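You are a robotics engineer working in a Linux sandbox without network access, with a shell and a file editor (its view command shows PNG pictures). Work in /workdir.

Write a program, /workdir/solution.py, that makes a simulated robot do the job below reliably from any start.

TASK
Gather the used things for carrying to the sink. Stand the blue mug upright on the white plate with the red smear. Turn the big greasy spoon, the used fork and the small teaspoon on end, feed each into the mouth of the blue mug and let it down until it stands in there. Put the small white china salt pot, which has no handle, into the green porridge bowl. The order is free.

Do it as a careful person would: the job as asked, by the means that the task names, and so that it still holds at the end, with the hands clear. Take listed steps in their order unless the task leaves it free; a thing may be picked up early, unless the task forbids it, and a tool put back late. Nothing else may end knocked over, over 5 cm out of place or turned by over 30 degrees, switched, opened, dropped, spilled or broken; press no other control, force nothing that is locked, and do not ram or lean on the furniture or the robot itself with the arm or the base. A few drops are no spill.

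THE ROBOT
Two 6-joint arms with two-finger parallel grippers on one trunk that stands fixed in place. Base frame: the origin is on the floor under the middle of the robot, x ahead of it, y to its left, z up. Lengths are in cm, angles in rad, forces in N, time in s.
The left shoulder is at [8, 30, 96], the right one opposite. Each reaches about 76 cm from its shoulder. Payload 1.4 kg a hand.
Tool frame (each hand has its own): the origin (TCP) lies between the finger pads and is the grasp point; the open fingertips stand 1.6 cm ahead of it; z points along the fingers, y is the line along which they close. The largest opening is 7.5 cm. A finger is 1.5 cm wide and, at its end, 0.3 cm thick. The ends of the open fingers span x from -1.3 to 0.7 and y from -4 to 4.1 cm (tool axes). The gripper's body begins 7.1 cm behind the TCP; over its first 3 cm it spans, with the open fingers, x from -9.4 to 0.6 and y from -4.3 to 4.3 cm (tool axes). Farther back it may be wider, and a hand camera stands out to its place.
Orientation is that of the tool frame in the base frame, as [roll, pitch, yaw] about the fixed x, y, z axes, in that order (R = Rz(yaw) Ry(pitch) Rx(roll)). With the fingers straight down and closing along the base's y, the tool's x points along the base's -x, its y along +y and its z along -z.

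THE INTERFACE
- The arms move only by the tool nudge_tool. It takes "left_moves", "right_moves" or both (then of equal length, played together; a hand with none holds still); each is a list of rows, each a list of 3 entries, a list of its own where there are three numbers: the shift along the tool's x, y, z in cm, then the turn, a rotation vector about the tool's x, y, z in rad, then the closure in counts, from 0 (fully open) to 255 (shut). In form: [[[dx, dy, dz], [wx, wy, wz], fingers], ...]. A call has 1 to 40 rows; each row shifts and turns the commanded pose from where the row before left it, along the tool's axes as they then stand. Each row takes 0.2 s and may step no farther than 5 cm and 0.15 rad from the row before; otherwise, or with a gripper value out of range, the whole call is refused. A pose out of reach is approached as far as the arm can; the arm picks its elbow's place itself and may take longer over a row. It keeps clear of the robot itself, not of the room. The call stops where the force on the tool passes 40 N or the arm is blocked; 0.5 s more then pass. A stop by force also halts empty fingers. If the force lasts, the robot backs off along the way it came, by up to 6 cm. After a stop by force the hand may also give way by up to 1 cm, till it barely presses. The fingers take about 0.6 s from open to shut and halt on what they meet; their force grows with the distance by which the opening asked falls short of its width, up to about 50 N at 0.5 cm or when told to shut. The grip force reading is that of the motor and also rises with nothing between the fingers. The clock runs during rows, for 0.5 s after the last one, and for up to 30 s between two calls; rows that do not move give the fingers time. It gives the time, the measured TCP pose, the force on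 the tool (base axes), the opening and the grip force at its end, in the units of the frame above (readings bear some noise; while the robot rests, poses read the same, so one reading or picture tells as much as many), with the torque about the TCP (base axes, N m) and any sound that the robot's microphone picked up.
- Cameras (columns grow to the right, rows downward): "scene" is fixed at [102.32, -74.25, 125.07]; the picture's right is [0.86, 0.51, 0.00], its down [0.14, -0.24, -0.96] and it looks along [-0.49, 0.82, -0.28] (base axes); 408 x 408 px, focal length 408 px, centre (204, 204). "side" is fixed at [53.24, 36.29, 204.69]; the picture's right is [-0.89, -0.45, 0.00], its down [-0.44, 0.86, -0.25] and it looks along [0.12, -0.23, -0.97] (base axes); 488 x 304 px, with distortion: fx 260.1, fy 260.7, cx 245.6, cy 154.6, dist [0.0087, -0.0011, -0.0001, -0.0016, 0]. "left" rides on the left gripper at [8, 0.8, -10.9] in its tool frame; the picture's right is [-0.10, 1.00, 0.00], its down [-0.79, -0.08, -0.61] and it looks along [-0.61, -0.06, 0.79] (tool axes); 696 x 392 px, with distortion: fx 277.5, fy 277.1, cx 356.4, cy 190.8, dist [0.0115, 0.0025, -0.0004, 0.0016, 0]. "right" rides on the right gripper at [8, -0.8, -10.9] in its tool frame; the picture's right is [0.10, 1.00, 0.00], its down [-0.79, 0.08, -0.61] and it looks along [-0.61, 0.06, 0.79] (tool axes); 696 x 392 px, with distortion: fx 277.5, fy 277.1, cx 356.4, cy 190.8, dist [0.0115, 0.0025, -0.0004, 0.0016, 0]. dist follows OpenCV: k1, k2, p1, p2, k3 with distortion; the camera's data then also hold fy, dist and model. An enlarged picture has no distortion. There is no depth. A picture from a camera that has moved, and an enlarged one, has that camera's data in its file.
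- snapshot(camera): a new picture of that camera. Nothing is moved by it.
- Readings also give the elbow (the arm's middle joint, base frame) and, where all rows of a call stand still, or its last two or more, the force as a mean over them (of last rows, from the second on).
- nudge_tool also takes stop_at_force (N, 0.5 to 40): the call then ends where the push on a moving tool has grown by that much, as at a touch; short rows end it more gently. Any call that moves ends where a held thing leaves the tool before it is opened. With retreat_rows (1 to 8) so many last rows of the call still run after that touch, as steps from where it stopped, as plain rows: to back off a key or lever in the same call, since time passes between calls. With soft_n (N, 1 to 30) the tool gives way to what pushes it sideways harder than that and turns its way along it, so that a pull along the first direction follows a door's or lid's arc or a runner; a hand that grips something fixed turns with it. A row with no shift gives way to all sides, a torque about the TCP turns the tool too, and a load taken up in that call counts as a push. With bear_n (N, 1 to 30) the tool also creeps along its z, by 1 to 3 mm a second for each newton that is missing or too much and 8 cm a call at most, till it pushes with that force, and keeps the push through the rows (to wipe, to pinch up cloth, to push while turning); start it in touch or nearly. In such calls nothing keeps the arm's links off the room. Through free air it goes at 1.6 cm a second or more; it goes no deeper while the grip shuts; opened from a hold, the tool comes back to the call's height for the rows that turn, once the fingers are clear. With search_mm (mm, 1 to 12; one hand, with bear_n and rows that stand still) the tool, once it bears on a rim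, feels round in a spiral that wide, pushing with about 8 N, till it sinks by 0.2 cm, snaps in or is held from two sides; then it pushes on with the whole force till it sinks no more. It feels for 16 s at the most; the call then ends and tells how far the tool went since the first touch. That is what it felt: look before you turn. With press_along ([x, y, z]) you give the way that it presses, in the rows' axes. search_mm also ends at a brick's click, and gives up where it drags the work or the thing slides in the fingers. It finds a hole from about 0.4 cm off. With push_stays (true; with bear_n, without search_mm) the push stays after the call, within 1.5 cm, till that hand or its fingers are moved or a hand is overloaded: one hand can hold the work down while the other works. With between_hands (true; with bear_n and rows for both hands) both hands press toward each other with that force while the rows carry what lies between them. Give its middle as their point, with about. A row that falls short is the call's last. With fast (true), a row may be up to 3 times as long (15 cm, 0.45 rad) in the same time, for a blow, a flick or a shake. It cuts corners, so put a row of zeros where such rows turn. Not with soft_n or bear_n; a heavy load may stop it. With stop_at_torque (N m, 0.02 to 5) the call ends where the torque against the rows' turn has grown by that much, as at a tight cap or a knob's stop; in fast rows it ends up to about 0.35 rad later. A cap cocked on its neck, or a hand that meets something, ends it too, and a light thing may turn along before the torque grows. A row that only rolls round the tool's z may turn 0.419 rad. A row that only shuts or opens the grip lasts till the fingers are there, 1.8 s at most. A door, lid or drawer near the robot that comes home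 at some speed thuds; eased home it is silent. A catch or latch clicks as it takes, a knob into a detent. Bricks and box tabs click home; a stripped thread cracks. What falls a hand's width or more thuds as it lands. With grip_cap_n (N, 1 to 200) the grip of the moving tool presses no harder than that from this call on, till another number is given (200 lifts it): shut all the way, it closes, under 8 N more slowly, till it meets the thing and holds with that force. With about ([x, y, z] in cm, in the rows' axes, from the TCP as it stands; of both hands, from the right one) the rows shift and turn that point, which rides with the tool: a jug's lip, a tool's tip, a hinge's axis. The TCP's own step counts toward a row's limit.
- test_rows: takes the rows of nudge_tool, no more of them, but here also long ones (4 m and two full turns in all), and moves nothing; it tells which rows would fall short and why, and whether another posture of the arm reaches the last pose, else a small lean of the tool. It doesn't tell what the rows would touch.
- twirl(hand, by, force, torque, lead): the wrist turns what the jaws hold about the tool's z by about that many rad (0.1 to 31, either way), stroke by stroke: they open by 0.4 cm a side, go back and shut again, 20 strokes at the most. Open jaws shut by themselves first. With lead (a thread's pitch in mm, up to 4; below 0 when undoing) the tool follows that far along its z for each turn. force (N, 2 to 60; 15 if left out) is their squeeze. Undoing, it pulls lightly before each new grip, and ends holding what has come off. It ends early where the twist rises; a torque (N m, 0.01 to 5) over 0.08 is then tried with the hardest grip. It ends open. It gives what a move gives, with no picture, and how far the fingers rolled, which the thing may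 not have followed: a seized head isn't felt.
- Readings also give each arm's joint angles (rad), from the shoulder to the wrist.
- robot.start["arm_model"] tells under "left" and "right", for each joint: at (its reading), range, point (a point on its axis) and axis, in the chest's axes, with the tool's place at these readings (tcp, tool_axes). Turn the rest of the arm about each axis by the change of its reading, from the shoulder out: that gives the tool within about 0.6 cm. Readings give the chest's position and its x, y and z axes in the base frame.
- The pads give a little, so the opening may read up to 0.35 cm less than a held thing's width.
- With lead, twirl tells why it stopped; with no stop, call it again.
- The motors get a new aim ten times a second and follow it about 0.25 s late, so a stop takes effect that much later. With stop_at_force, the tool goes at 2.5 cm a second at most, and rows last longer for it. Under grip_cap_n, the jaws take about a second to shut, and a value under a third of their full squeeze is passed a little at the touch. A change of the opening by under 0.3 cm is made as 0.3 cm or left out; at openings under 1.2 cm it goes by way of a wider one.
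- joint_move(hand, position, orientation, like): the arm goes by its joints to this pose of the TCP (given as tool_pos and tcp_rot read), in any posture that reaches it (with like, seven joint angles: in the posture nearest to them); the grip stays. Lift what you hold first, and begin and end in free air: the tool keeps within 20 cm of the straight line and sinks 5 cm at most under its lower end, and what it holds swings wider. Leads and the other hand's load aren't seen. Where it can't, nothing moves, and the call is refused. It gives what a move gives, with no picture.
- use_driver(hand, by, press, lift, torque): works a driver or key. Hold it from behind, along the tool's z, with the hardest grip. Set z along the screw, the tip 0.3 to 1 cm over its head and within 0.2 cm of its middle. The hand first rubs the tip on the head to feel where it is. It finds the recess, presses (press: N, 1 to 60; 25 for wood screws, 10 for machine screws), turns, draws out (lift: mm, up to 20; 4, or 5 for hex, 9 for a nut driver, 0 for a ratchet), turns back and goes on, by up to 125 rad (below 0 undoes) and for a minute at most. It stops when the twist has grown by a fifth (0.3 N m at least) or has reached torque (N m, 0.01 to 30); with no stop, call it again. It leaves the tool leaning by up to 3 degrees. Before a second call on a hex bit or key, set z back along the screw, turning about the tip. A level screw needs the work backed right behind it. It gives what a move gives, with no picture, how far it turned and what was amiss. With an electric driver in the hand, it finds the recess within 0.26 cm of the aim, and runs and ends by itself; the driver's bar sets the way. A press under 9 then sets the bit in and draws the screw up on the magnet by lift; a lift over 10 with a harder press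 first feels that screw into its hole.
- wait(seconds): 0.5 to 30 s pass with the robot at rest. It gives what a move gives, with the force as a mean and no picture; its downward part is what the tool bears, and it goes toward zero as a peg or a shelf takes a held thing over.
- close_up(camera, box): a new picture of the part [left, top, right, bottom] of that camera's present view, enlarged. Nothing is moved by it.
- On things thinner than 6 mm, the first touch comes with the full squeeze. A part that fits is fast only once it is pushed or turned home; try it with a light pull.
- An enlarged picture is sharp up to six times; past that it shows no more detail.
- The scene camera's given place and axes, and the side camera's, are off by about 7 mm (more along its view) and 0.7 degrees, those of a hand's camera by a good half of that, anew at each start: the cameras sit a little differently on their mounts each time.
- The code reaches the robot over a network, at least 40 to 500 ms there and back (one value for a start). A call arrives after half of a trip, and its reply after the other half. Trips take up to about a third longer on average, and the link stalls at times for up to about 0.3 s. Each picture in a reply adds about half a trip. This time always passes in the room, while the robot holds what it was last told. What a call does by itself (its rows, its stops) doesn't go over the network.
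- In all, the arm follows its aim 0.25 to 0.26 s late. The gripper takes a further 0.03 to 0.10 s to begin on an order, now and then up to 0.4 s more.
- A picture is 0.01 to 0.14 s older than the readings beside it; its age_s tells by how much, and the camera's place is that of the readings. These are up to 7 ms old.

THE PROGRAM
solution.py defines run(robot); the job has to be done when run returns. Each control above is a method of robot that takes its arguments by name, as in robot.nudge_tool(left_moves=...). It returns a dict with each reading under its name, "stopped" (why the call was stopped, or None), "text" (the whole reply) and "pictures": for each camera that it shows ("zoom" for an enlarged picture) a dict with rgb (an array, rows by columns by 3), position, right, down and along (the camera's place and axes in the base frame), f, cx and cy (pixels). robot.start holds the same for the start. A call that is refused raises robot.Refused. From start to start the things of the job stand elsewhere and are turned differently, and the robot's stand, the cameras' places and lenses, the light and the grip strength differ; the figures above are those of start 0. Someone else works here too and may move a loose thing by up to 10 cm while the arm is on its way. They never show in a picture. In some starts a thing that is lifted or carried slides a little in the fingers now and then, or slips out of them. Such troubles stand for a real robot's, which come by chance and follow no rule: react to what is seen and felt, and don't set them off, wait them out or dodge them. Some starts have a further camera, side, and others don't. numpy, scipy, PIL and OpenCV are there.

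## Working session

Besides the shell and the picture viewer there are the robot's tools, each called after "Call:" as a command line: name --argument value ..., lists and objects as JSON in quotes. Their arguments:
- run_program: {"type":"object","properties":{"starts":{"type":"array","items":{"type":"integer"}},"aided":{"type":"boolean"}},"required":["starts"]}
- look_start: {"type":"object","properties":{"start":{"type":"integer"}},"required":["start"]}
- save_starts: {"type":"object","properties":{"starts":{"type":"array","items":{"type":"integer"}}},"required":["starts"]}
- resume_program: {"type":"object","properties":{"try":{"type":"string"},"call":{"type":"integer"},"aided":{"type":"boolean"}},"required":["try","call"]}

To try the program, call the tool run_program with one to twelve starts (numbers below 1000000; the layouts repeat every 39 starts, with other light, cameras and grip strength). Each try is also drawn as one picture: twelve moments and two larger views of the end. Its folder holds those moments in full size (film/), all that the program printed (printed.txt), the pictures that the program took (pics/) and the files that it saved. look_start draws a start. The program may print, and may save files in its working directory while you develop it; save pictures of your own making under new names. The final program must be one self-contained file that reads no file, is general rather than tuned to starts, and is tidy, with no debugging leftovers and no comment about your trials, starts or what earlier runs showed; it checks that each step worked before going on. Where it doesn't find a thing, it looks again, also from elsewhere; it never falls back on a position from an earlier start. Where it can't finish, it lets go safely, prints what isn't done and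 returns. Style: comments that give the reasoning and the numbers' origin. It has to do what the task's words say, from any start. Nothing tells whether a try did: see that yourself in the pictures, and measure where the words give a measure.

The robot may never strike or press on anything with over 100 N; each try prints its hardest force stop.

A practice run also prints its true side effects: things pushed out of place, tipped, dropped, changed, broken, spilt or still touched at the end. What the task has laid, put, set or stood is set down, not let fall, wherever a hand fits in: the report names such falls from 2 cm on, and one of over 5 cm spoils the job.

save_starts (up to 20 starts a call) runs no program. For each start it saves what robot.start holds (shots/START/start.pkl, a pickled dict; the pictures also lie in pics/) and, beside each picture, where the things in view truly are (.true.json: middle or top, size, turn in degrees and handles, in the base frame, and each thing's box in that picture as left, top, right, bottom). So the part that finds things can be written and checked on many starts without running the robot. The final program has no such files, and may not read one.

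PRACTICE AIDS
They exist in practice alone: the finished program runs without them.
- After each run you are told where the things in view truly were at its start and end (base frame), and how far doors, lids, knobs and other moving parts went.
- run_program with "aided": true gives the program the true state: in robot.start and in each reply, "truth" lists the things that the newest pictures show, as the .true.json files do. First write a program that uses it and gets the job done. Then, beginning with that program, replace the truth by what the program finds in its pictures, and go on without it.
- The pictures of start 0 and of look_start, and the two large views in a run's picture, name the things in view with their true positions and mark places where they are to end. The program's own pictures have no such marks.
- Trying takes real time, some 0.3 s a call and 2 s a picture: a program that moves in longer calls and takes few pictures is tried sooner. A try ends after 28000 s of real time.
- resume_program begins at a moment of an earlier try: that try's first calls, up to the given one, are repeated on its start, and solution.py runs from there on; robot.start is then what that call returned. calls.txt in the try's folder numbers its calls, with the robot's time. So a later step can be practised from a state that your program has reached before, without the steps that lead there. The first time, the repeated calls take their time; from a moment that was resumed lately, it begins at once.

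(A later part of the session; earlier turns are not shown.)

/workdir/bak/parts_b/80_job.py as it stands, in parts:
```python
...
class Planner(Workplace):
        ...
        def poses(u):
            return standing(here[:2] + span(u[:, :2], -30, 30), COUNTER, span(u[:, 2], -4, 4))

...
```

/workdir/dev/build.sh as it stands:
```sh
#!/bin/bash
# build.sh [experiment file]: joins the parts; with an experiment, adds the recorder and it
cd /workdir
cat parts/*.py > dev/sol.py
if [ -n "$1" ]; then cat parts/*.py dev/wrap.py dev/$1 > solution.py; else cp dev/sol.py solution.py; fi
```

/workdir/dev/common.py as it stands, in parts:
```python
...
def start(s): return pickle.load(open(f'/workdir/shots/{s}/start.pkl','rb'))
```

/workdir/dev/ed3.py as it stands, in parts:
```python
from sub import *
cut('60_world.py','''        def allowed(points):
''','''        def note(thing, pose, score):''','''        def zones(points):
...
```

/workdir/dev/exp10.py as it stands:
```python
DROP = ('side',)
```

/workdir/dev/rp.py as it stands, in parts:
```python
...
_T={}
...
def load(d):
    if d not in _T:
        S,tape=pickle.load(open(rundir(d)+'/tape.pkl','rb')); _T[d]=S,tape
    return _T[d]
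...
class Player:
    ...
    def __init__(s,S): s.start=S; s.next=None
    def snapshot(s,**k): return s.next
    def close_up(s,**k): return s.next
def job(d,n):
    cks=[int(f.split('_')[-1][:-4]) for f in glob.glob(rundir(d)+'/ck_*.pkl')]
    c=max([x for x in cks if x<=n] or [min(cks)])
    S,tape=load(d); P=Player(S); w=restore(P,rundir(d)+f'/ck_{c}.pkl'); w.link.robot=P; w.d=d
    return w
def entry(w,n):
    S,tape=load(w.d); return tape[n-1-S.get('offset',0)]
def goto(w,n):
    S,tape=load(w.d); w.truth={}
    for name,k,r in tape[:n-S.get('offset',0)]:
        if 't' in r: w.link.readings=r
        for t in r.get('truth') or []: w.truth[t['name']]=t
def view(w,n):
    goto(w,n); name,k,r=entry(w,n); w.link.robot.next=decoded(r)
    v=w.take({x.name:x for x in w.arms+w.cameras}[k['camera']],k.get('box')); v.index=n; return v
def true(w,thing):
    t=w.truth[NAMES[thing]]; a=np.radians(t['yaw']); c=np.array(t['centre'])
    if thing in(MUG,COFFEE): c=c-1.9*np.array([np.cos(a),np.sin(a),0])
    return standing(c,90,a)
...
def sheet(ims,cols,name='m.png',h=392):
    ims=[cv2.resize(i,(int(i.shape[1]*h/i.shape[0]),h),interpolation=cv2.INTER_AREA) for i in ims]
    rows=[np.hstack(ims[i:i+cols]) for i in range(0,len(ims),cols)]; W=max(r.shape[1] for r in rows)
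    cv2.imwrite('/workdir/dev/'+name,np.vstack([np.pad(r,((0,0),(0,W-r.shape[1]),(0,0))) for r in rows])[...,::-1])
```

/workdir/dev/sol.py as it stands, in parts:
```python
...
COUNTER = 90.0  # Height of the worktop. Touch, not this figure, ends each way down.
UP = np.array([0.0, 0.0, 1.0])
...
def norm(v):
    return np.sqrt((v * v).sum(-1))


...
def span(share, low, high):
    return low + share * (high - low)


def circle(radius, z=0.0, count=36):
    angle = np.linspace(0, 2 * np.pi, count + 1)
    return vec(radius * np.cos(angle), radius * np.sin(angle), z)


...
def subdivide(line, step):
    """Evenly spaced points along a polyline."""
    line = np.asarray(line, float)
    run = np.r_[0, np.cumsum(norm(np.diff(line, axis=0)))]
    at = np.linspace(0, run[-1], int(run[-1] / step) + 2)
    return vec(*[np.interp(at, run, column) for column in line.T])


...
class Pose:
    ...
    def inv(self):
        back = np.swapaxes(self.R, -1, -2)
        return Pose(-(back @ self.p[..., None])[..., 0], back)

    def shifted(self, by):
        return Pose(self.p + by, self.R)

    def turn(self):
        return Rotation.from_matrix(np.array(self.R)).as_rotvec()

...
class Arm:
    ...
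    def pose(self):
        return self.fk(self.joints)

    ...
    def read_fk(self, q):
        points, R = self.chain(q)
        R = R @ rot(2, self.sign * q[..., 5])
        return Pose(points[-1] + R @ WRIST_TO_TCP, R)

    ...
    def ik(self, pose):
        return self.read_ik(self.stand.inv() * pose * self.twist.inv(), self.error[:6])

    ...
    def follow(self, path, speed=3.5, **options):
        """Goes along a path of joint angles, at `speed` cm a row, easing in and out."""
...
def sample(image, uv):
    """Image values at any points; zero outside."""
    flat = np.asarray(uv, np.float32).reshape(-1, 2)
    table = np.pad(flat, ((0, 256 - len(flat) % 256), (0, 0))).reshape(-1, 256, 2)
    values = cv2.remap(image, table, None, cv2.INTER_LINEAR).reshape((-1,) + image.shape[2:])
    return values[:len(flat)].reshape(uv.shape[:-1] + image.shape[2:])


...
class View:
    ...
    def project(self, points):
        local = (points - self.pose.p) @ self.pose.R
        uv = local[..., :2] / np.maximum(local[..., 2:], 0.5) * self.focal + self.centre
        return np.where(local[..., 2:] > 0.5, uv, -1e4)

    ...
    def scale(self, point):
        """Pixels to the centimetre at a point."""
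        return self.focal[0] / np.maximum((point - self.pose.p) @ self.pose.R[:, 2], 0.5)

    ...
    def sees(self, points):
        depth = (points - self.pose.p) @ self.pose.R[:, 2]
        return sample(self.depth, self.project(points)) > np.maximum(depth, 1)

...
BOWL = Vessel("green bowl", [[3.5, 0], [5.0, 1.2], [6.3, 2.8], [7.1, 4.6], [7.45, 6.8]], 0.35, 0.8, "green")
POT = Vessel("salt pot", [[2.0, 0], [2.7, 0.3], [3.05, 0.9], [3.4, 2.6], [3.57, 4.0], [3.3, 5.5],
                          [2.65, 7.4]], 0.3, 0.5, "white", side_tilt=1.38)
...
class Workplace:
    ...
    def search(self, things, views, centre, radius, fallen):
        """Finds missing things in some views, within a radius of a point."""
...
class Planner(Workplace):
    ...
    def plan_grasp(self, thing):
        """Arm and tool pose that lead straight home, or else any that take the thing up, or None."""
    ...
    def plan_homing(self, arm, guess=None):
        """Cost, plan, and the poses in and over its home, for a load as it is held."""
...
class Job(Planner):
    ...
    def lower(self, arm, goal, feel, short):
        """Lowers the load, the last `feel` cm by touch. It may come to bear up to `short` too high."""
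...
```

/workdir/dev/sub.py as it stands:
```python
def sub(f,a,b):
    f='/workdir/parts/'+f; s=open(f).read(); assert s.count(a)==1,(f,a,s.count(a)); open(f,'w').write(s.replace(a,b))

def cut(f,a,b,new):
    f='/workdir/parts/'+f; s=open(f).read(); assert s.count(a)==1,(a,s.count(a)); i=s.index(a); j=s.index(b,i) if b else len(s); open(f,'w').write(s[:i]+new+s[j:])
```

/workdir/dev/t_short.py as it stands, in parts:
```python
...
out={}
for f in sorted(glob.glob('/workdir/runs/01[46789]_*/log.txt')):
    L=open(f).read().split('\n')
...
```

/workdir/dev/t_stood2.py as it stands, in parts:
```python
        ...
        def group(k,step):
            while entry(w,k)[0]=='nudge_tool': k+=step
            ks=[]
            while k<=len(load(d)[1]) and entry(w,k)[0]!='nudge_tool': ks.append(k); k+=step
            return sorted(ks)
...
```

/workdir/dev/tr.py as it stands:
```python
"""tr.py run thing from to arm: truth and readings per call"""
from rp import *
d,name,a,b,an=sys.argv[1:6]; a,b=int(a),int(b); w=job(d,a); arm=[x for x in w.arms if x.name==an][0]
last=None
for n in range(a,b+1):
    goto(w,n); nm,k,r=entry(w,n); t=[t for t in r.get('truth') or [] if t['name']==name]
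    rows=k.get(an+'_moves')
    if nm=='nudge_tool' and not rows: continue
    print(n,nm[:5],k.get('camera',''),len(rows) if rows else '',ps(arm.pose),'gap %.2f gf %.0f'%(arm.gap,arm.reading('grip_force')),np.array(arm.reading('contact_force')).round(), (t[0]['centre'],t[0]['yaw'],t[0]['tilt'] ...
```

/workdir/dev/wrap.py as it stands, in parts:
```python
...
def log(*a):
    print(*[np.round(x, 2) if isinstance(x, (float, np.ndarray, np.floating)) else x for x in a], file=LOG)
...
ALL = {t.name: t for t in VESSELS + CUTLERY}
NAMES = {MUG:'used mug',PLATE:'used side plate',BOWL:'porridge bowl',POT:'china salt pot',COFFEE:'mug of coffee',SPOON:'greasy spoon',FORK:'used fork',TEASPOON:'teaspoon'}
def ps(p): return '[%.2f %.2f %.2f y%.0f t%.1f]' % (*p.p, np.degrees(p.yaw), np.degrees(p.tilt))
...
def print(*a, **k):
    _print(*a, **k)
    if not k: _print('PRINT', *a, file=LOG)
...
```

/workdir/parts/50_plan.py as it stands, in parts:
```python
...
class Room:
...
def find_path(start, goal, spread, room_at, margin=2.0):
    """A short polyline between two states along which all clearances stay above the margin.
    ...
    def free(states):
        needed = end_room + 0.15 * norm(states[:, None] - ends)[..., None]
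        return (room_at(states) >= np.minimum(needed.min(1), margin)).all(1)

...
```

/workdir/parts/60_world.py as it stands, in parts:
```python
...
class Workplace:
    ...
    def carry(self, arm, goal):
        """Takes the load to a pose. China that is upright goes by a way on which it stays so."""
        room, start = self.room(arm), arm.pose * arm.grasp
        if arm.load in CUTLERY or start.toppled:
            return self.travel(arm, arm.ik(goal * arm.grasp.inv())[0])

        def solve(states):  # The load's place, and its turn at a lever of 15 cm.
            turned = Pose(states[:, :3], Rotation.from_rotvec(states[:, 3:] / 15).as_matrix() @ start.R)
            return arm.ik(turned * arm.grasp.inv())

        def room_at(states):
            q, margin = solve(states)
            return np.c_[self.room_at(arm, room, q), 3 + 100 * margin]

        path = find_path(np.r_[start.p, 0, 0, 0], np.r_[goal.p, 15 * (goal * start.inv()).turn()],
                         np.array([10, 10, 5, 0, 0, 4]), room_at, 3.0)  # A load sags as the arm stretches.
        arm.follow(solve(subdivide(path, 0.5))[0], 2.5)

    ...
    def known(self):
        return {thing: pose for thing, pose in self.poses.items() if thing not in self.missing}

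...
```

```bash
cd /workdir/dev; python3 tr.py 028_start183 'china salt pot' 47 64 right | cut -c1-230; python3 - <<'E'
from rp import *
w=job('028_start183',56)
print(entry(w,56)[2]['text'][:1200]); print(np.array([r[0]+r[1] for r in entry(w,56)[1]['right_moves']]).round(2))
for n in (57,58,59,60,61): print(n,entry(w,n)[0],[l for l in entry(w,n)[2]['text'].split('\n') if 'sound' in l.lower() or 'thud' in l.lower() or 'hear' in l.lower()])
E
cat ../parts/20_arm.py
```

```text
47 nudge  3 [37.94 -2.19 97.27 y-170 t118.0] gap 7.49 gf 0 [-0.  1.  1.] ([40.3, -1.8, 93.7], 89.0, 0) 
48 nudge  3 [39.15 -1.76 95.81 y-170 t117.6] gap 7.49 gf 0 [-0.  0.  2.] ([40.3, -1.8, 93.7], 89.0, 0) 
49 nudge  2 [39.18 -1.73 95.80 y-170 t117.6] gap 6.47 gf 57 [0. 0. 2.] ([40.3, -1.7, 93.7], 89.0, 0) 
50 nudge  6 [38.81 -2.23 97.29 y-167 t119.7] gap 6.47 gf 57 [-1.  0. -4.] ([39.8, -2.2, 95.1], 89.0, 3) 
51 nudge  3 [39.00 -1.79 98.57 y-169 t118.4] gap 6.47 gf 57 [-1. -1. -5.] ([40.1, -1.8, 96.4], 89.0, 1) 
52 close scene  [39.00 -1.79 98.57 y-169 t118.4] gap 6.47 gf 57 [-1. -1. -5.] ([40.1, -1.8, 96.4], 89.0, 1) 
53 close left  [39.00 -1.79 98.57 y-169 t118.4] gap 6.47 gf 57 [-1. -1. -5.] ([40.1, -1.8, 96.4], 89.0, 1) 
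54 snaps right  [39.00 -1.79 98.57 y-169 t118.4] gap 6.47 gf 57 [-1. -1. -5.] ([40.1, -1.8, 96.4], 89.0, 1) 
56 nudge  15 [54.41 -2.93 107.48 y-160 t111.0] gap 0.00 gf 41 [1. 0. 1.] ([50.6, 12.1, 93.5], -59.0, 79) stopped in row 9 (right hand): the held thing left the tool; the commanded pose is now the measured one
57 nudge  2 [54.41 -2.92 107.47 y-160 t111.0] gap 0.00 gf 41 [-0. -0. -1.] ([39.9, 16.2, 93.5], 146.0, 79) 
58 nudge  2 [54.41 -2.93 107.47 y-160 t111.0] gap 7.49 gf 0 [ 1. -0.  0.] ([29.5, 13.2, 93.5], -5.0, 79) 
59 nudge  9 [51.19 -4.37 110.76 y-160 t110.9] gap 7.49 gf 0 [4. 1. 2.] ([10.6, 15.8, 8.1], 46.0, 104) 
61 nudge  19 [21.14 -41.20 111.74 y142 t140.0] gap 7.49 gf 0 [3. 1. 2.] ([10.6, 15.8, 8.1], 46.0, 104) 
62 close scene  [21.14 -41.20 111.74 y142 t140.0] gap 7.49 gf 0 [3. 1. 2.] ([10.6, 15.8, 8.1], 46.0, 104) 
64 snaps left  [21.13 -41.20 111.72 y142 t140.0] gap 7.49 gf 0 [1. 0. 2.] ([10.6, 15.8, 8.1], 46.0, 104) 
t: 138.2
left_tool_pos: [30.35, 26.43, 118.32]
left_tcp_rot: [2.545, -0.4, 1.016]
left_contact_force: [1.1, 0.7, -0.6]
left_torque: [-0.03, -0.01, 0.03]
left_finger_gap: 7.49
left_grip_force: 0.1
left_joint angles: [0.527, -0.501, 0.0, 1.623, 1.375, 1.883, -1.827]
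left_elbow: [-3.19, 35.4, 119.12]
right_tool_pos: [55.91, -3.14, 106.63]
right_tcp_rot: [-3.063, 1.157, -2.691]
right_contact_force: [0.7, 0.1, 0.7]
right_torque: [-0.02, -0.02, -0.02]
right_finger_gap: 0.0
right_grip_force: 41.0
right_joint angles: [0.538, 0.365, 0.0, 1.461, 0.164, 1.731, 0.037]
right_elbow: [15.8, -24.19, 120.69]
right joints allow a turn about the tool's z of: [1.92, -2.094]
chest position: [0.0, -0.0, 96.0]
chest axes: [[1.0, 0.0, 0.0], [0.0, 1.0, 0.0], [0.0, 0.0, 1.0]]
stopped in row 9 (right hand): the held thing left the tool; the commanded pose is now the measured one
[[-0.22 -0.15  0.72 -0.01  0.01 -0.01]
 [-1.19 -0.42  0.93 -0.02 -0.01 -0.01]
 [-1.77 -0.67  1.39 -0.03 -0.01 -0.01]
 [-1.56 -0.78  1.35 -0.03 -0.   -0.01]
 [-1.73 -0.78  1.37 -0.03 -0.01 -0.01]
 [-1.71 -0.83  1.36 -0.03 -0.01 -0.01]
 [-1.69 -0.89  1.35 -0.03 -0.01 -0.01]
 [-1.66 -0.95  1.35 -0.03 -0.01 -0.01]
 [-1.42 -1.02  1.5  -0.02 -0.01 -0.01]
 [-0.8  -1.1   1.9  -0.01 -0.01 -0.  ]
 [-0.78 -1.12  1.9  -0.01 -0.01 -0.  ]
 [-0.75 -1.13  1.9  -0.01 -0.01 -0.  ]
 [-0.49 -0.77  1.27 -0.   -0.01 -0.  ]
 [-0.24 -0.39  0.63 -0.   -0.   -0.  ]
 [ 0.    0.    0.    0.    0.    0.  ]]
57 nudge_tool []
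58 nudge_tool []
59 nudge_tool ['heard: thud']
60 nudge_tool []
61 nudge_tool []


# --------------------------------------------------------------------------------------------
# The arms
# --------------------------------------------------------------------------------------------

# Link sizes and joint ranges are those of robot.start["arm_model"], without its idle joint.
SHOULDER_OUT, UPPER_ARM, FOREARM, WRIST, FOREARM_BEND = 2.0, 26.4, 25.23, 7.4, 0.24
WRIST_TO_TCP = np.array([4.4, 0.0, 16.63])
JOINT_LOW = np.array([-2.58, -1.535, 0.035, -1.535, 0.035, -2.059])
JOINT_HIGH = np.array([3.01, 2.059, 3.054, 1.535, 3.106, 2.059])
# Friction leaves each joint up to half a degree behind its command. About half of that is
# added in the direction of travel; all of it would make small corrections overshoot.
FRICTION_LAG = np.radians([0.08, 0.3, 0.22, 0.25, 0.2, 0.15])
FULL_GAP = 7.5

# One finger (y counts from its pad) and the rest of the hand, as balls in the tool frame.
FINGER_TIP = np.array([[0.2, 0.15, 1.35, 0.3], [-0.8, 0.15, 1.35, 0.3], [0.2, 0.4, -0.3, 0.5],
                       [-1.9, 0.4, -0.3, 0.5], [0.2, 0.8, -2.2, 0.8], [-3.0, 0.7, -2.2, 0.8]])
FINGER_ROOT = np.array([[x, 1.3, -5.0, 1.4] for x in (-0.1, -3.0, -5.9, -8.7)])
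HAND_BODY = np.array([[x, y, -7.9, 1.7] for x in (-0.9, -4.4, -8.2) for y in (-3.0, 0.0, 3.0)]
                     + [[-4.4, 0, z, 3.3] for z in (-11, -15, -19)]
                     + [[x, 0, -12.0, 0.9] for x in (1.5, 4.0, 6.0)]
                     + [[8.9, y, -11.8, 1.6] for y in (-1.0, 1.0)])
TIP_COUNT, LINK_COUNT = 2 * len(FINGER_TIP), 10


def hand_balls(gap):
    """The hand at an opening; the first TIP_COUNT balls are the ends of the fingers."""
    return np.vstack([(part + [0, gap / 2, 0, 0]) * [1, side, 1, 1]
                      for part in (FINGER_TIP, FINGER_ROOT) for side in (1, -1)] + [HAND_BODY])


def picture_pose(picture):
    axes = np.stack([picture["right"], picture["down"], picture["along"]], 1)
    return Pose(picture["position"], Rotation.from_matrix(axes).as_matrix())


class Link:
    """The robot's controls, and its latest readings."""

    def __init__(self, robot):
        self.robot, self.readings = robot, robot.start

    def call(self, control, **arguments):
        try:
            reply = getattr(self.robot, control)(**arguments)
        except self.robot.Refused as refusal:
            raise Setback(f"{control} was refused: {refusal}")
        if "t" in reply:
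            self.readings = reply
        return reply


class Arm:
    """Kinematics and motion of one arm.

    "Read" poses are those that the motors report. The hand is truly up to several degrees off
    them, mostly by constant amounts; fk and ik allow for that once `error` has been fitted.
    """

    # Expected size of the errors: joint zeros, then shift and turn of the hand and of the base.
    ERROR_SIZE = np.r_[np.radians([0.4, 0.8, 1, 2.2, 1.8, 1.8]), 0.12, 0.1, 0.2, np.radians([0.5] * 3),
                       0.7, 0.4, 0.4, np.radians([0.5, 1, 0.1])]

    def __init__(self, link, name):
        self.link, self.name = link, name
        start = link.readings
        model = start["arm_model"][name]
        self.sign = np.sign(model["axis"][0][2])  # The two arms mirror each other.
        self.base = np.add(start["chest position"], model["point"][0][:2] + model["point"][1][2:])
        self.given_mount = self.read_pose.inv() * picture_pose(start["pictures"][name])
        self.mount = self.given_mount
        self.set_error(np.zeros(18))
        self.heading = np.zeros(6)  # The way each joint last moved.
        self.closure = 0
        self.load = self.hold = self.grasp = None  # The thing in the jaws, how, and its pose there.
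        self.taken_from = None  # The pose that the load had before.
        self.overview = View(self, start["pictures"][name])

    def set_error(self, error):
        self.error, self.twist = error, Pose.of(error[6:12])
        self.stand = Pose(self.base) * Pose.of(error[12:]) * Pose(-self.base)

    def reading(self, what):
        return self.link.readings[f"{self.name}_{what}"]

    @property
    def read_pose(self):
        turn = Rotation.from_euler("xyz", self.reading("tcp_rot"))
        return Pose(self.reading("tool_pos"), turn.as_matrix())

    @property
    def joints(self):
        return self.read_ik(self.read_pose)[0]

    @property
    def pose(self):
        return self.fk(self.joints)

    @property
    def gap(self):
        return self.reading("finger_gap")

    def chain(self, q):
        """Shoulder, elbow, the wrist's pitch joint and its centre, and the axes before the roll."""
        yaw = self.sign * q[..., 0]
        out = vec(np.cos(yaw), np.sin(yaw), 0)
        pitch = q[..., 1:4].sum(-1)
        points = [self.base + SHOULDER_OUT * out]
        for length, angle in ((UPPER_ARM, q[..., 1]),
                              (FOREARM, q[..., 1] + q[..., 2] - FOREARM_BEND), (WRIST, pitch)):
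            angle = np.asarray(angle)[..., None]
            points.append(points[-1] + length * (np.sin(angle) * out + np.cos(angle) * UP))
        return points, rot(2, yaw) @ rot(1, pitch) @ rot(0, self.sign * (q[..., 4] - np.pi / 2))

    def read_fk(self, q):
        points, R = self.chain(q)
        R = R @ rot(2, self.sign * q[..., 5])
        return Pose(points[-1] + R @ WRIST_TO_TCP, R)

    def read_ik(self, pose, offset=0.0):
        """Joint angles, and their least distance from a limit (below 0: out of reach)."""
        wrist = pose.p - pose.R @ WRIST_TO_TCP - self.base
        yaw = bearing(wrist)
        R = rot(2, -yaw) @ pose.R
        pitch = wrap(np.arctan2(R[..., 0, 2], R[..., 2, 2]) - 2) + 2
        out = norm(wrist[..., :2]) - SHOULDER_OUT - WRIST * np.sin(pitch)
        up = wrist[..., 2] - WRIST * np.cos(pitch)
        cosine = (out ** 2 + up ** 2 - UPPER_ARM ** 2 - FOREARM ** 2) / (2 * UPPER_ARM * FOREARM)
        bend = np.arccos(np.clip(cosine, -1, 1))
        shoulder = np.arctan2(out, up) - np.arctan2(FOREARM * np.sin(bend),
                                                    UPPER_ARM + FOREARM * np.cos(bend))
        elbow = bend + FOREARM_BEND
        q = vec(self.sign * yaw, shoulder, elbow, pitch - shoulder - elbow,
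                np.pi / 2 - self.sign * np.arcsin(np.clip(R[..., 1, 2], -1, 1)),
                self.sign * np.arctan2(R[..., 1, 0], R[..., 1, 1])) - offset
        # At full stretch the arm wanders, so its last 0.4 cm are left alone; 1 cm counts like 0.06 rad.
        return q, np.minimum(np.minimum(q - JOINT_LOW, JOINT_HIGH - q).min(-1), 0.75 * (0.97 - cosine))

    def fk(self, q):
        return self.stand * self.read_fk(q + self.error[:6]) * self.twist

    def ik(self, pose):
        return self.read_ik(self.stand.inv() * pose * self.twist.inv(), self.error[:6])

    def ik_leaning(self, poses):
        """Like ik, for a row of poses. If one is just out of reach, the tool leans as little as it must."""
        leans, plane = np.linspace(-0.2, 0.2, 41), rot(2, bearing(poses.p - self.base))[:, None]
        turns = plane @ rot(1, leans) @ plane.swapaxes(-1, -2)
        q, margin = self.ik(Pose(poses.p[:, None], turns @ poses.R[:, None]))
        best = np.arange(len(q)), (np.minimum(margin, 0.02) - 0.1 * np.abs(leans)).argmax(1)
        return q[best], margin[best]

    def camera_pose(self, given):
        return self.fk(self.read_ik(given * self.given_mount.inv())[0]) * self.mount

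    def preview(self):
        """A view with the camera's present place, to work out what it would show."""
        self.overview.given = self.read_pose * self.given_mount
        self.overview.locate()
        return self.overview

    def balls(self, q, gap):
        """The hand, then LINK_COUNT balls for wrist and forearm, the last three for the upper arm."""
        (shoulder, elbow, pitch, centre), R = self.chain(q + self.error[:6])
        # The forearm is cranked: it leaves the elbow's housing 6 cm off the joint's axis.
        crank = elbow - 6 * (rot(2, self.sign * q[..., 0]) @ rot(1, q[..., 1] + q[..., 2]))[..., 0]
        links = [centre - 6.5 * R[..., 0], pitch, elbow]
        links += [crank + share * (pitch - crank) for share in (0.1, 0.33, 0.56, 0.78)]
        links += [shoulder + share * (elbow - shoulder) for share in (0.25, 0.5, 0.75)]
        links = self.stand(np.stack(links, -2))
        links = np.concatenate([links, np.full(links.shape[:-1] + (1,), 4.5)], -1)
        return np.concatenate([carry_balls(self.fk(q), hand_balls(gap)), links], -2)

    def send(self, rows, **options):
        reply = self.link.call("nudge_tool", **{f"{self.name}_moves": rows}, **options)
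        if reply["stopped"]:
            self.heading = np.zeros(6)
            raise Setback(f"the {self.name} arm was stopped: {reply['stopped']}")

    def follow(self, path, speed=3.5, **options):
        """Goes along a path of joint angles, at `speed` cm a row, easing in and out."""
        path = subdivide(np.vstack([self.joints, path]), 0.01)
        poses = self.read_fk(path)
        steps = poses[:-1].inv() * poses[1:]
        # A turn counts by a lever of 26 cm: 3.5 cm a row then keep it under the 0.15 rad allowed.
        effort = np.r_[0, np.cumsum(np.maximum(norm(steps.p), 26 * norm(steps.turn())))] / speed
        calls = int(effort[-1] / 35) + 1
        for call in range(calls):
            count = int(np.ceil(effort[-1] / calls))
            count += 2 if count > 2 else 0
            pace = np.minimum(np.minimum(np.arange(count), np.arange(count)[::-1]) + 1, 3)
            at = effort[-1] * (call + np.cumsum(pace) / max(pace.sum(), 1)) / calls
            last = self.joints
            commands = [last + FRICTION_LAG * self.heading]
            for q in vec(*[np.interp(at, effort, column) for column in path.T]):
                self.heading = np.clip(self.heading + (q - last) / 0.0015, -1, 1)
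                commands.append(q + FRICTION_LAG * self.heading)
                last = q
            poses = self.read_fk(np.array(commands + commands[-1:]))
            steps = poses[:-1].inv() * poses[1:]
            turns = steps.turn()
            turns *= np.minimum(1, 0.149 / np.maximum(norm(turns), 1e-9))[:, None]
            self.send([[p.tolist(), w.tolist(), self.closure] for p, w in zip(steps.p, turns)],
                      **options)

    def glide(self, goal, speed=1.5, **options):
        """Moves the tool along a straight line."""
        q, margin = self.ik_leaning(self.pose.towards(goal, np.linspace(0.05, 1, 20)))
        if margin.min() < -0.04:
            raise Setback(f"the {self.name} arm cannot reach along its way")
        self.follow(q, speed, **options)

    def settle(self, goal, within=0.2):
        """Corrects what friction and sag leave, till the readings show the hand at its goal."""
        q = self.ik_leaning(goal[None])[0][0]
        for _ in range(7):
            off = self.pose.inv() * self.fk(q)
            if norm(off.p) < within and norm(off.turn()) < 0.1 * within:
                break
            # A joint that is nearly there is left alone, or it would only jump to the other side.
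            self.follow(np.where(np.abs(q - self.joints) > 0.0015, q, self.joints), 1.0)

    def move(self, goal, within=0.2):
        self.glide(goal, 1.0)
        self.settle(goal, within)

    def still(self, gap):
        self.closure = int(np.clip(round(255 * (1 - gap / FULL_GAP)), 0, 255))
        return [[0, 0, 0], [0, 0, 0], self.closure]

    def open_to(self, gap):
        self.send([self.still(gap), self.still(gap)])

    def grips(self):
        return self.hold.widths[0] < self.gap < self.hold.widths[1]

    def let_go(self):
        """Opens the jaws, and backs out the way they came."""
        hold = self.hold
        self.open_to(hold.opening)
        self.hold = None
        self.glide(self.pose.shifted(hold.way_out(self.pose, self.pose * self.grasp)), 1.0)

    def touch_down(self, force, distance, then=()):
        """Sinks till it bears on something some way below, then moves the jaws to the given gaps."""
        rows = [[[0, 0, 0], [0, 0, 0], self.closure]] * int(4 + distance / 0.3)  # 1.6 cm/s in free air.
        self.send(rows + [self.still(gap) for gap in then], bear_n=force,
                  press_along=(-UP @ self.pose.R).tolist())
        self.heading = np.zeros(6)


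class FixedCamera:
    ERROR_SIZE = np.r_[0.5, 0.5, 0.9, np.radians([0.5] * 3)]  # As given for their mounts.

    def __init__(self, name, picture):
        self.name, self.error = name, np.zeros(6)
        self.overview = View(self, picture)

    def set_error(self, error):
        self.error = error

    def camera_pose(self, given):
        return given * Pose.of(self.error)

    def preview(self):
        self.overview.locate()
        return self.overview
```

```bash
cd /workdir/dev; cat > t_slips.py <<'E'
from rp import *
import rp,re
for d in sorted(x[:-9] for x in glob.glob('/workdir/runs/0[12]*/tape.pkl')):
    L=open(d+'/log.txt').read()
    if 'held thing left' not in L: continue
    try: S,tape=load(d)
    except Exception as e: continue
    off=S.get('offset',0)
    for i,(nm,k,r) in enumerate(tape):
        if 'held thing left' in str(r.get('stopped')):
            an='left' if 'left hand' in r['stopped'] else 'right'
            tp=np.array(r[an+'_tool_pos']); before=None
            T={}
            for _,_,q in tape[:i]:
                for t in q.get('truth') or []: T[t['name']]=t
                if 't' in q: last=q
            lp=np.array(last[an+'_tool_pos'])
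            cand=[n for n in NAMES.values() if n in T and n not in('used side plate','porridge bowl','mug of coffee')]
            if not cand: continue
            name=min(cand,key=lambda n: norm(np.array(T[n]['centre'])-lp))
            A=None
            for _,_,q in tape[i:i+12]:
                for t in q.get('truth') or []:
                    if t['name']==name: A=t
            row=int(re.search(r'row (\d+)',r['stopped']).group(1))
            print(d[-12:].replace('start',''),i+1+off,name[-9:],'row %d/%d'%(row,len(k[an+'_moves'])),'z0 %.1f z %.1f gone %.1f'%(lp[2],tp[2],norm((tp-lp)[:2])), 'held at',T[name]['centre'][2],'->',A and 'z %.1f tilt %s away %.1f'%(A['centre'][2],A['tilt'],norm((np.array(A['centre'])-tp)[:2])))
    rp._T.clear()
E
OMP_NUM_THREADS=1 python3 t_slips.py | sort -k3,4 -s
```

```text
/012_41 188 asy spoon row 7/20 z0 95.5 z 102.6 gone 7.4 held at 94.5 -> z 91.8 tilt 9 away 3.2Traceback (most recent call last):
  File "/workdir/dev/t_slips.py", line 26, in <module>
    print(d[-12:].replace('start',''),i+1+off,name[-9:],'row %d/%d'%(row,len(k[an+'_moves'])),'z0 %.1f z %.1f gone %.1f'%(lp[2],tp[2],norm((tp-lp)[:2])), 'held at',T[name]['centre'][2],'->',A and 'z %.1f tilt %s away %.1f'%(A['centre'][2],A['tilt'],norm((np.array(A['centre'])-tp)[:2])))
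                                                                             ~^^^^^^^^^^^^^
KeyError: 'left_moves'
```

```bash
cd /workdir; cat parts/50_plan.py
```

```text
# --------------------------------------------------------------------------------------------
# Room to move
# --------------------------------------------------------------------------------------------

class Room:
    """What one arm has to keep clear of.

    That is the worktop up to `floor`, the known things, the robot, and everything outside
    the polygon `bounds`, where tall things may stand that have not been looked at.
    """

    def __init__(self, bounds, things, balls, floor=COUNTER):
        self.walls = ConvexHull(bounds).equations
        self.things = [(thing, pose.inv()) for thing, pose in things.items()]
        self.balls, self.floor = balls, floor

    def clearance(self, balls, tips=0):
        """The least room around some balls. The first `tips` of them may touch the worktop."""
        centres = balls[..., :3]
        room = centres[..., 2] - self.floor
        room[..., :tips] = np.inf
        room = np.minimum(room, -(centres[..., :2] @ self.walls[:, :2].T + self.walls[:, 2]).max(-1)
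                          + balls[..., 3])
        for thing, back in self.things:
            local = back(centres)
            near = norm(local) < thing.size + 12
            room[near] = np.minimum(room[near], thing.distance(local[near]))
        return (np.minimum(room, ball_distance(centres, self.balls)) - balls[..., 3]).min(-1)


def barrier(x):
    """A cost that is small for ample x, 1 at x = 1, and 8 where nothing is left."""
    return np.where(x > 0.25, 1 / np.maximum(x, 0.25), 8 - 16 * x)


def optimise(cost, size, guess=None):
    """Minimises a function on the unit cube: random points, then ever closer kin of the best.

    A guess is kept if it is nearly as good, so that a plan does not change without need.
    """
    points = RANDOM.random((3000 * size, size))
    costs = cost(points)
    for width in np.geomspace(0.2, 0.02, max(6, size)):
        best = np.argsort(costs)[:40]
        changes = width * RANDOM.normal(size=(800, size)) * (RANDOM.random((800, size)) < 0.5)
        fresh = np.clip(points[RANDOM.choice(best, 800)] + changes, 0, 1)
        points, costs = np.vstack([points[best], fresh]), np.r_[costs[best], cost(fresh)]
    if guess is not None and cost(guess[None])[0] < costs.min() + 1:
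        return cost(guess[None])[0], guess
    return costs.min(), points[costs.argmin()]


def find_path(start, goal, spread, room_at, margin=2.0):
    """A short polyline between two states along which all clearances stay above the margin.

    States are scaled so that a unit is about a centimetre. Random states near the straight
    line make a graph, and only the links of its shortest route are ever tested. Close to an
    end at which a clearance is less than the margin, that much is enough.
    """
    ends = np.array([start, goal])
    end_room = np.minimum(room_at(ends), margin) - 0.25

    def free(states):
        needed = end_room + 0.15 * norm(states[:, None] - ends)[..., None]
        return (room_at(states) >= np.minimum(needed.min(1), margin)).all(1)

    if free(subdivide(ends, 1.0)).all():
        return ends
    for width in (0.4, 1.0, 2.0):
        share = np.clip(RANDOM.uniform(-0.3, 1.3, (700, 1)), 0, 1)
        nodes = start + share * (goal - start) + width * spread * RANDOM.normal(
            size=(700, len(start))) * RANDOM.uniform(0.2, 1, (700, 1))
        nodes = np.vstack([ends, nodes[free(nodes)][:70]])
        costs, tested = norm(nodes[:, None] - nodes) + 4, set()
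        for _ in range(400):
            before = dijkstra(costs, indices=0, return_predecessors=True)[1]
            if before[1] < 0:
                break
            route = [1]
            while route[0] != 0:
                route.insert(0, before[route[0]])
            for i, j in zip(route, route[1:]):
                if (i, j) not in tested and not free(subdivide(nodes[[i, j]], 1.0)).all():
                    costs[i, j] = costs[j, i] = 0
                    break
                tested.add((i, j))
            else:
                return nodes[route]
    raise Setback("there is no free way")
```

```bash
cd /workdir/dev; sed -i "s/an='left' if 'left hand' in r\['stopped'\] else 'right'/an='left' if 'left_moves' in k else 'right'/; s#runs/0\[12\]\*/tape#runs/0[12][0-9]_*/tape#" t_slips.py; OMP_NUM_THREADS=1 python3 t_slips.py | sort -k3,3 -s
```

```text
/016_81 70  salt pot row 8/16 z0 100.1 z 108.4 gone 13.7 held at 96.7 -> z 93.5 tilt 79 away 7.7
/016_90 68  salt pot row 5/17 z0 98.1 z 101.3 gone 8.7 held at 96.8 -> z 93.5 tilt 79 away 9.4
017_116 62  salt pot row 7/15 z0 101.2 z 107.0 gone 12.4 held at 96.5 -> z 93.5 tilt 79 away 8.1
/017_69 55  salt pot row 6/6 z0 97.1 z 99.8 gone 0.1 held at 93.7 -> z 93.7 tilt 0 away 0.5
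/017_88 63  salt pot row 6/6 z0 95.2 z 98.0 gone 0.0 held at 93.7 -> z 93.7 tilt 0 away 1.1
028_183 56  salt pot row 9/15 z0 98.3 z 106.6 gone 15.5 held at 96.5 -> z 8.1 tilt 104 away 49.1
028_198 52  salt pot row 6/6 z0 96.9 z 99.8 gone 0.2 held at 93.7 -> z 93.7 tilt 0 away 1.3
/012_41 188 asy spoon row 7/20 z0 95.5 z 102.6 gone 7.4 held at 94.5 -> z 91.8 tilt 9 away 3.2
/016_81 1390 asy spoon row 7/7 z0 91.8 z 94.7 gone 0.2 held at 90.9 -> z 90.9 tilt 4 away 1.1
/017_39 262 asy spoon row 13/22 z0 95.6 z 95.8 gone 5.7 held at 94.9 -> z 89.8 tilt 13 away 2.1
/017_90 238 asy spoon row 5/25 z0 95.4 z 104.5 gone 3.9 held at 94.5 -> z 90.9 tilt 0 away 2.3
/017_90 280 asy spoon row 8/26 z0 95.2 z 103.7 gone 4.2 held at 94.6 -> z 90.9 tilt 14 away 2.9
026_120 351 asy spoon row 8/8 z0 91.6 z 94.8 gone 0.1 held at 90.9 -> z 90.9 tilt 0 away 4.6
028_192 186 asy spoon row 7/7 z0 91.7 z 94.7 gone 0.2 held at 90.9 -> z 90.9 tilt 0 away 3.8
028_192 227 asy spoon row 6/23 z0 95.7 z 105.1 gone 10.4 held at 94.8 -> z 90.9 tilt 0 away 2.3
/012_51 171 teaspoon row 1/14 z0 109.8 z 109.8 gone 0.0 held at 90.7 -> z 90.7 tilt 0 away 39.9
/012_51 263 teaspoon row 2/2 z0 94.5 z 95.4 gone 0.3 held at 93.8 -> z 90.7 tilt 0 away 2.5
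/017_75 274 teaspoon row 8/19 z0 95.6 z 103.2 gone 14.0 held at 94.4 -> z 90.7 tilt 0 away 3.1
/017_88 358 teaspoon row 27/27 z0 109.1 z 102.2 gone 0.2 held at 105.9 -> z 97.4 tilt 64 away 1.7
/024_90 412 teaspoon row 19/27 z0 108.2 z 104.6 gone 0.1 held at 105.3 -> z 97.5 tilt 94 away 0.5
028_168 201 teaspoon row 7/11 z0 95.5 z 96.7 gone 10.5 held at 94.7 -> z 90.7 tilt 13 away 8.8
028_192 356 teaspoon row 6/7 z0 91.7 z 94.7 gone 0.2 held at 90.7 -> z 90.7 tilt 0 away 3.5
028_192 391 teaspoon row 2/2 z0 94.6 z 95.5 gone 0.1 held at 93.7 -> z 90.7 tilt 5 away 0.4
028_195 324 teaspoon row 2/2 z0 95.0 z 95.5 gone 0.2 held at 94.2 -> z 90.7 tilt 0 away 2.9
s/014_0 116 used mug row 7/7 z0 99.2 z 102.6 gone 0.1 held at 94.8 -> z 94.7 tilt 0 away 4.6
/016_88 129 used fork row 8/8 z0 91.3 z 94.1 gone 0.0 held at 91.1 -> z 91.1 tilt 0 away 1.2
017_116 221 used fork row 7/7 z0 92.7 z 95.9 gone 0.1 held at 91.1 -> z 91.1 tilt 0 away 2.4
017_116 272 used fork row 1/12 z0 109.0 z 108.9 gone 0.2 held at 95.1 -> z 90.2 tilt 175 away 43.4
017_116 312 used fork row 6/7 z0 92.9 z 96.1 gone 0.0 held at 90.2 -> z 90.9 tilt 101 away 4.5
/017_88 142 used mug row 7/7 z0 98.7 z 102.4 gone 0.3 held at 94.9 -> z 94.7 tilt 0 away 3.8
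/017_90 158 used fork row 11/20 z0 95.6 z 105.0 gone 15.2 held at 94.8 -> z 91.1 tilt 0 away 6.7
026_126 96 used mug row 7/15 z0 102.3 z 106.1 gone 13.2 held at 98.4 -> z 94.7 tilt 0 away 5.7
026_138 141 used fork row 8/8 z0 91.6 z 94.5 gone 0.0 held at 91.1 -> z 91.1 tilt 0 away 3.0
027_153 98 used mug row 7/7 z0 100.4 z 104.2 gone 1.5 held at 95.4 -> z 94.7 tilt 0 away 3.9
```

```bash
cd /workdir/dev; cat > t_line.py <<'E'
from rp import *
import rp
ims=[]; seen=set()
for d in sorted((x[:-9] for x in glob.glob('/workdir/runs/02[678]_*/tape.pkl')),reverse=True):
    s=int(d.split('start')[-1])%39
    if s in seen: continue
    seen.add(s)
    c=min(int(f.split('_')[-1][:-4]) for f in glob.glob(d+'/ck_*.pkl')); w=job(d,c); goto(w,c)
    if NAMES[POT] not in w.truth or NAMES[BOWL] not in w.truth: continue
    a,b=true(w,POT).p,true(w,BOWL).p
    vs=[view(w,n) for n in range(1,c+1) if entry(w,n)[0] in('snapshot','close_up')]
    mid=(a+b)/2; u=(b-a)/norm(b-a); v=np.cross(UP,u)
    G=mid+np.arange(-22,22,0.22)[None,:,None]*u+np.arange(14,-14,-0.22)[:,None,None]*v
    def q(x): return x.sees(G[::6,::6]).mean()**2*((x.pose.p[2]-90)/norm(x.pose.p-mid))**2*min(x.scale(mid),5)
    x=max(vs,key=q); im=sample(x.rgb,x.project(G)).copy()
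    for p in w.stone:
        e=p-mid; cv2.circle(im,(int((e@u+22)/.22),int((14-e@v)/.22)),1,(255,0,255),-1)
    cv2.putText(im,'%d %.0f'%(s,norm(b-a)),(2,12),0,0.45,(255,255,0),1); ims.append(im); rp._T.clear()
sheet(ims,6,h=128); print(len(ims))
E
OMP_NUM_THREADS=1 python3 t_line.py
```

```text
25
```

View /workdir/dev/m.png

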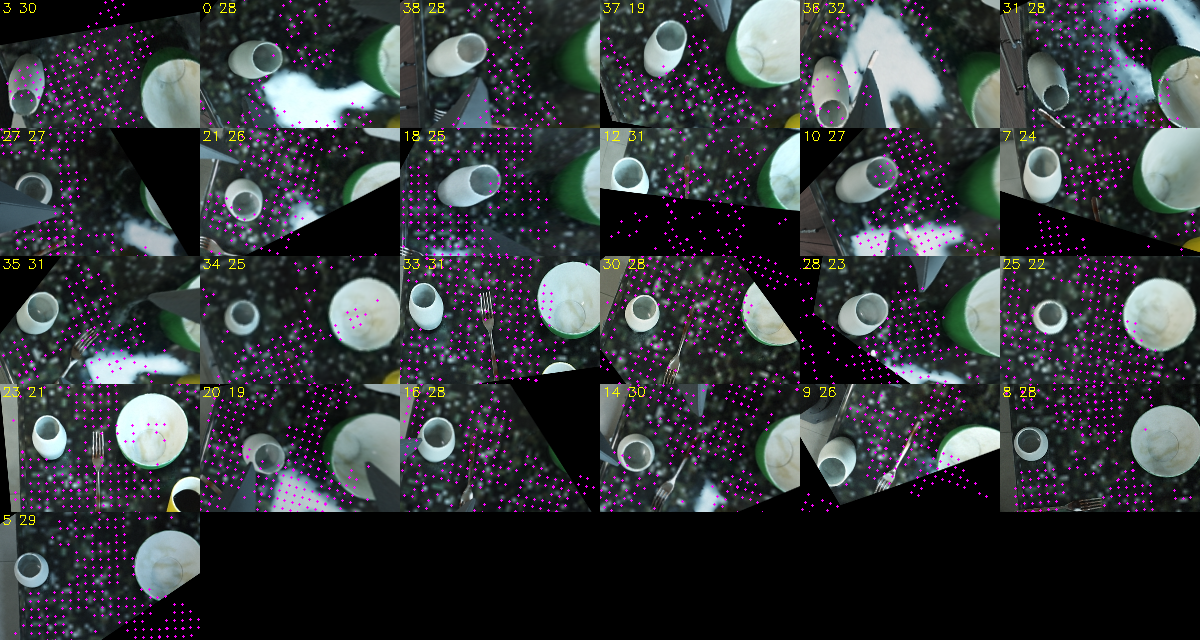

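```bash
cd /workdir/dev; python3 - <<'E'
from sub import *
sub('50_plan.py','def find_path(start, goal, spread, room_at, margin=2.0):','def find_path(start, goal, spread, room_at, margin=2.0, preferred=()):')
sub('50_plan.py','''    States are scaled so that a unit is about a centimetre. Random states near the straight
    line make a graph, and only the links of its shortest route are ever tested. Close to an
    end at which a clearance is less than the margin, that much is enough.
''','''    States are scaled so that a unit is about a centimetre. If neither a preferred way nor the
    straight one is free, random states make a graph, and only the links of its shortest route are
    ever tested. Close to an end at which a clearance is less than the margin, that much is enough.
''')
sub('50_plan.py','''    if free(subdivide(ends, 1.0)).all():
        return ends
''','''    for way in (*preferred, ends):
        if free(subdivide(way, 1.0)).all():
            return way
''')
cut('60_world.py','''        path = find_path(np.r_[start.p, 0, 0, 0]''','''        arm.follow(solve(''','''        ends, low_ways = [np.r_[start.p, 0, 0, 0], np.r_[goal.p, 15 * (goal * start.inv()).turn()]], []
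        # China should never have farther to fall than need be, so it rises only where it has to.
        for low in np.arange(max(start.p[2], COUNTER + 3.1), goal.p[2] - 2):
            for share in np.arange(0.15, 0.7, 0.05):
                low_ways.append(span(np.c_[[0, 0.1, share, share + 0.15, 1]], *ends))
                low_ways[-1][1:4, 2] = low, low, goal.p[2]
        low_ways.sort(key=lambda way: subdivide(way, 0.5)[:, 2].mean())
        # The margin is wide, as a load sags when the arm stretches.
        path = find_path(*ends, np.array([10, 10, 5, 0, 0, 4]), room_at, 3.0, low_ways)
''')
E
./build.sh; cat > t_low.py <<'E'
from rp import *
import rp
fp=rp.find_path
def fp2(*a,**k):
    p=fp(*a,**k); print('   ',len(p),' '.join('%.0f:%.1f'%(norm((x-p[0])[:2]),x[2]-90) for x in p),end=''); return p
rp.find_path=fp2
for d in sorted(x[:-9] for x in glob.glob('/workdir/runs/02[78]_*/tape.pkl')):
    c=min(int(f.split('_')[-1][:-4]) for f in glob.glob(d+'/ck_*.pkl')); w=job(d,c); goto(w,c); rp._T.clear()
    if POT not in w.known() or BOWL not in w.known(): continue
    arm,tool=w.plan_grasp(POT); arm.hold=BellyHold; arm.grasp=tool.inv()*w.poses.pop(POT); arm.load=POT
    r=arm.read_fk(arm.ik(tool.shifted(2.8*UP))[0]); w.link.readings=dict(w.link.readings,**{arm.name+'_tool_pos':r.p,arm.name+'_tcp_rot':Rotation.from_matrix(r.R).as_euler('xyz'),arm.name+'_finger_gap':6.5})
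    arm.follow=lambda *a,**k:None
    cost,plan,goal,above=w.plan_homing(arm); t0=time.time(); print(d[-3:],'%.1f'%cost,end=''); w.carry(arm,above); print('  %.1fs'%(time.time()-t0))
E
OMP_NUM_THREADS=1 python3 t_low.py
```

```text
129 1.0    5 0:2.8 3:5.1 16:5.1 20:9.9 31:9.9  0.1s
145 1.3    5 0:2.8 2:3.1 7:3.1 10:10.0 23:10.0  0.1s
147 1.5    5 0:2.8 3:4.1 12:4.1 16:10.2 27:10.2  0.1s
148 1.1    5 0:2.8 3:3.1 11:3.1 16:9.9 29:9.9  0.1s
150 2.1    5 0:2.8 3:5.1 15:5.1 19:10.1 29:10.1  0.1s
151 1.0    5 0:2.8 3:3.1 9:3.1 13:10.0 25:10.0  0.1s
152 1.4    5 0:2.8 3:6.1 16:6.1 20:10.1 31:10.1  0.1s
153 2.8    5 0:2.8 3:4.1 16:4.1 21:10.5 29:10.5  0.0s
156 3.7    5 0:2.8 3:3.1 11:3.1 15:10.8 25:10.8  0.0s
159 1.7    5 0:2.8 3:3.1 13:3.1 18:10.1 30:10.1  0.0s
163 1.0    5 0:2.8 2:3.1 7:3.1 11:9.9 24:9.9  0.1s
166 1.4    5 0:2.8 3:3.1 11:3.1 15:10.0 27:10.0  0.1s
168 1.1    5 0:2.8 3:5.1 14:5.1 19:9.9 31:9.9  0.1s
174 2.0    5 0:2.8 2:3.1 10:3.1 13:10.1 24:10.1  0.1s
177 1.4    5 0:2.8 3:3.1 10:3.1 14:10.1 26:10.1  0.1s
183 1.7    5 0:2.8 3:3.1 12:3.1 16:10.1 27:10.1  0.0s
187 1.1    5 0:2.8 3:3.1 11:3.1 16:10.0 29:10.0  0.1s
192 2.9    5 0:2.8 3:4.1 16:4.1 21:10.5 30:10.5  0.0s
193 1.2    5 0:2.8 2:3.1 4:3.1 7:10.1 19:10.1  0.1s
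194 4.8    5 0:2.8 3:5.1 13:5.1 17:10.9 27:10.9  0.1s
195 3.5    5 0:2.8 3:4.1 13:4.1 17:10.7 26:10.7  0.1s
198 1.7    5 0:2.8 3:3.1 13:3.1 18:10.1 30:10.1  0.1s
```

```bash
cd /workdir/dev; cat exp9.py; ls ../runs/028_start183/; sed -n '/def carry/,/def rising/p' ../parts/60_world.py; grep -n '.\{111,\}' ../parts/*.py; ./build.sh exp10.py; python3 -m py_compile ../solution.py && echo ok
```

```text
RESUME='/workdir/runs/017_start90/ck_377.pkl'
RANDOM.random(777)
calls.txt
ck_137.pkl
ck_173.pkl
ck_192.pkl
ck_226.pkl
ck_261.pkl
ck_297.pkl
ck_316.pkl
ck_35.pkl
ck_356.pkl
ck_389.pkl
ck_427.pkl
ck_61.pkl
ck_99.pkl
film
film.png
log.txt
pics
printed.txt
solution.py
tape.pkl
    def carry(self, arm, goal):
        """Takes the load to a pose. China that is upright goes by a way on which it stays so."""
        room, start = self.room(arm), arm.pose * arm.grasp
        if arm.load in CUTLERY or start.toppled:
            return self.travel(arm, arm.ik(goal * arm.grasp.inv())[0])

        def solve(states):  # The load's place, and its turn at a lever of 15 cm.
            turned = Pose(states[:, :3], Rotation.from_rotvec(states[:, 3:] / 15).as_matrix() @ start.R)
            return arm.ik(turned * arm.grasp.inv())

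        def room_at(states):
            q, margin = solve(states)
            return np.c_[self.room_at(arm, room, q), 3 + 100 * margin]

        ends, low_ways = [np.r_[start.p, 0, 0, 0], np.r_[goal.p, 15 * (goal * start.inv()).turn()]], []
        # China should never have farther to fall than need be, so it rises only where it has to.
        for low in np.arange(max(start.p[2], COUNTER + 3.1), goal.p[2] - 2):
            for share in np.arange(0.15, 0.7, 0.05):
                low_ways.append(span(np.c_[[0, 0.1, share, share + 0.15, 1]], *ends))
                low_ways[-1][1:4, 2] = low, low, goal.p[2]
        low_ways.sort(key=lambda way: subdivide(way, 0.5)[:, 2].mean())
        # The margin is wide, as a load sags when the arm stretches.
        path = find_path(*ends, np.array([10, 10, 5, 0, 0, 4]), room_at, 3.0, low_ways)
        arm.follow(solve(subdivide(path, 0.5))[0], 2.5)

    def rising(self, arm, q):
ok
```

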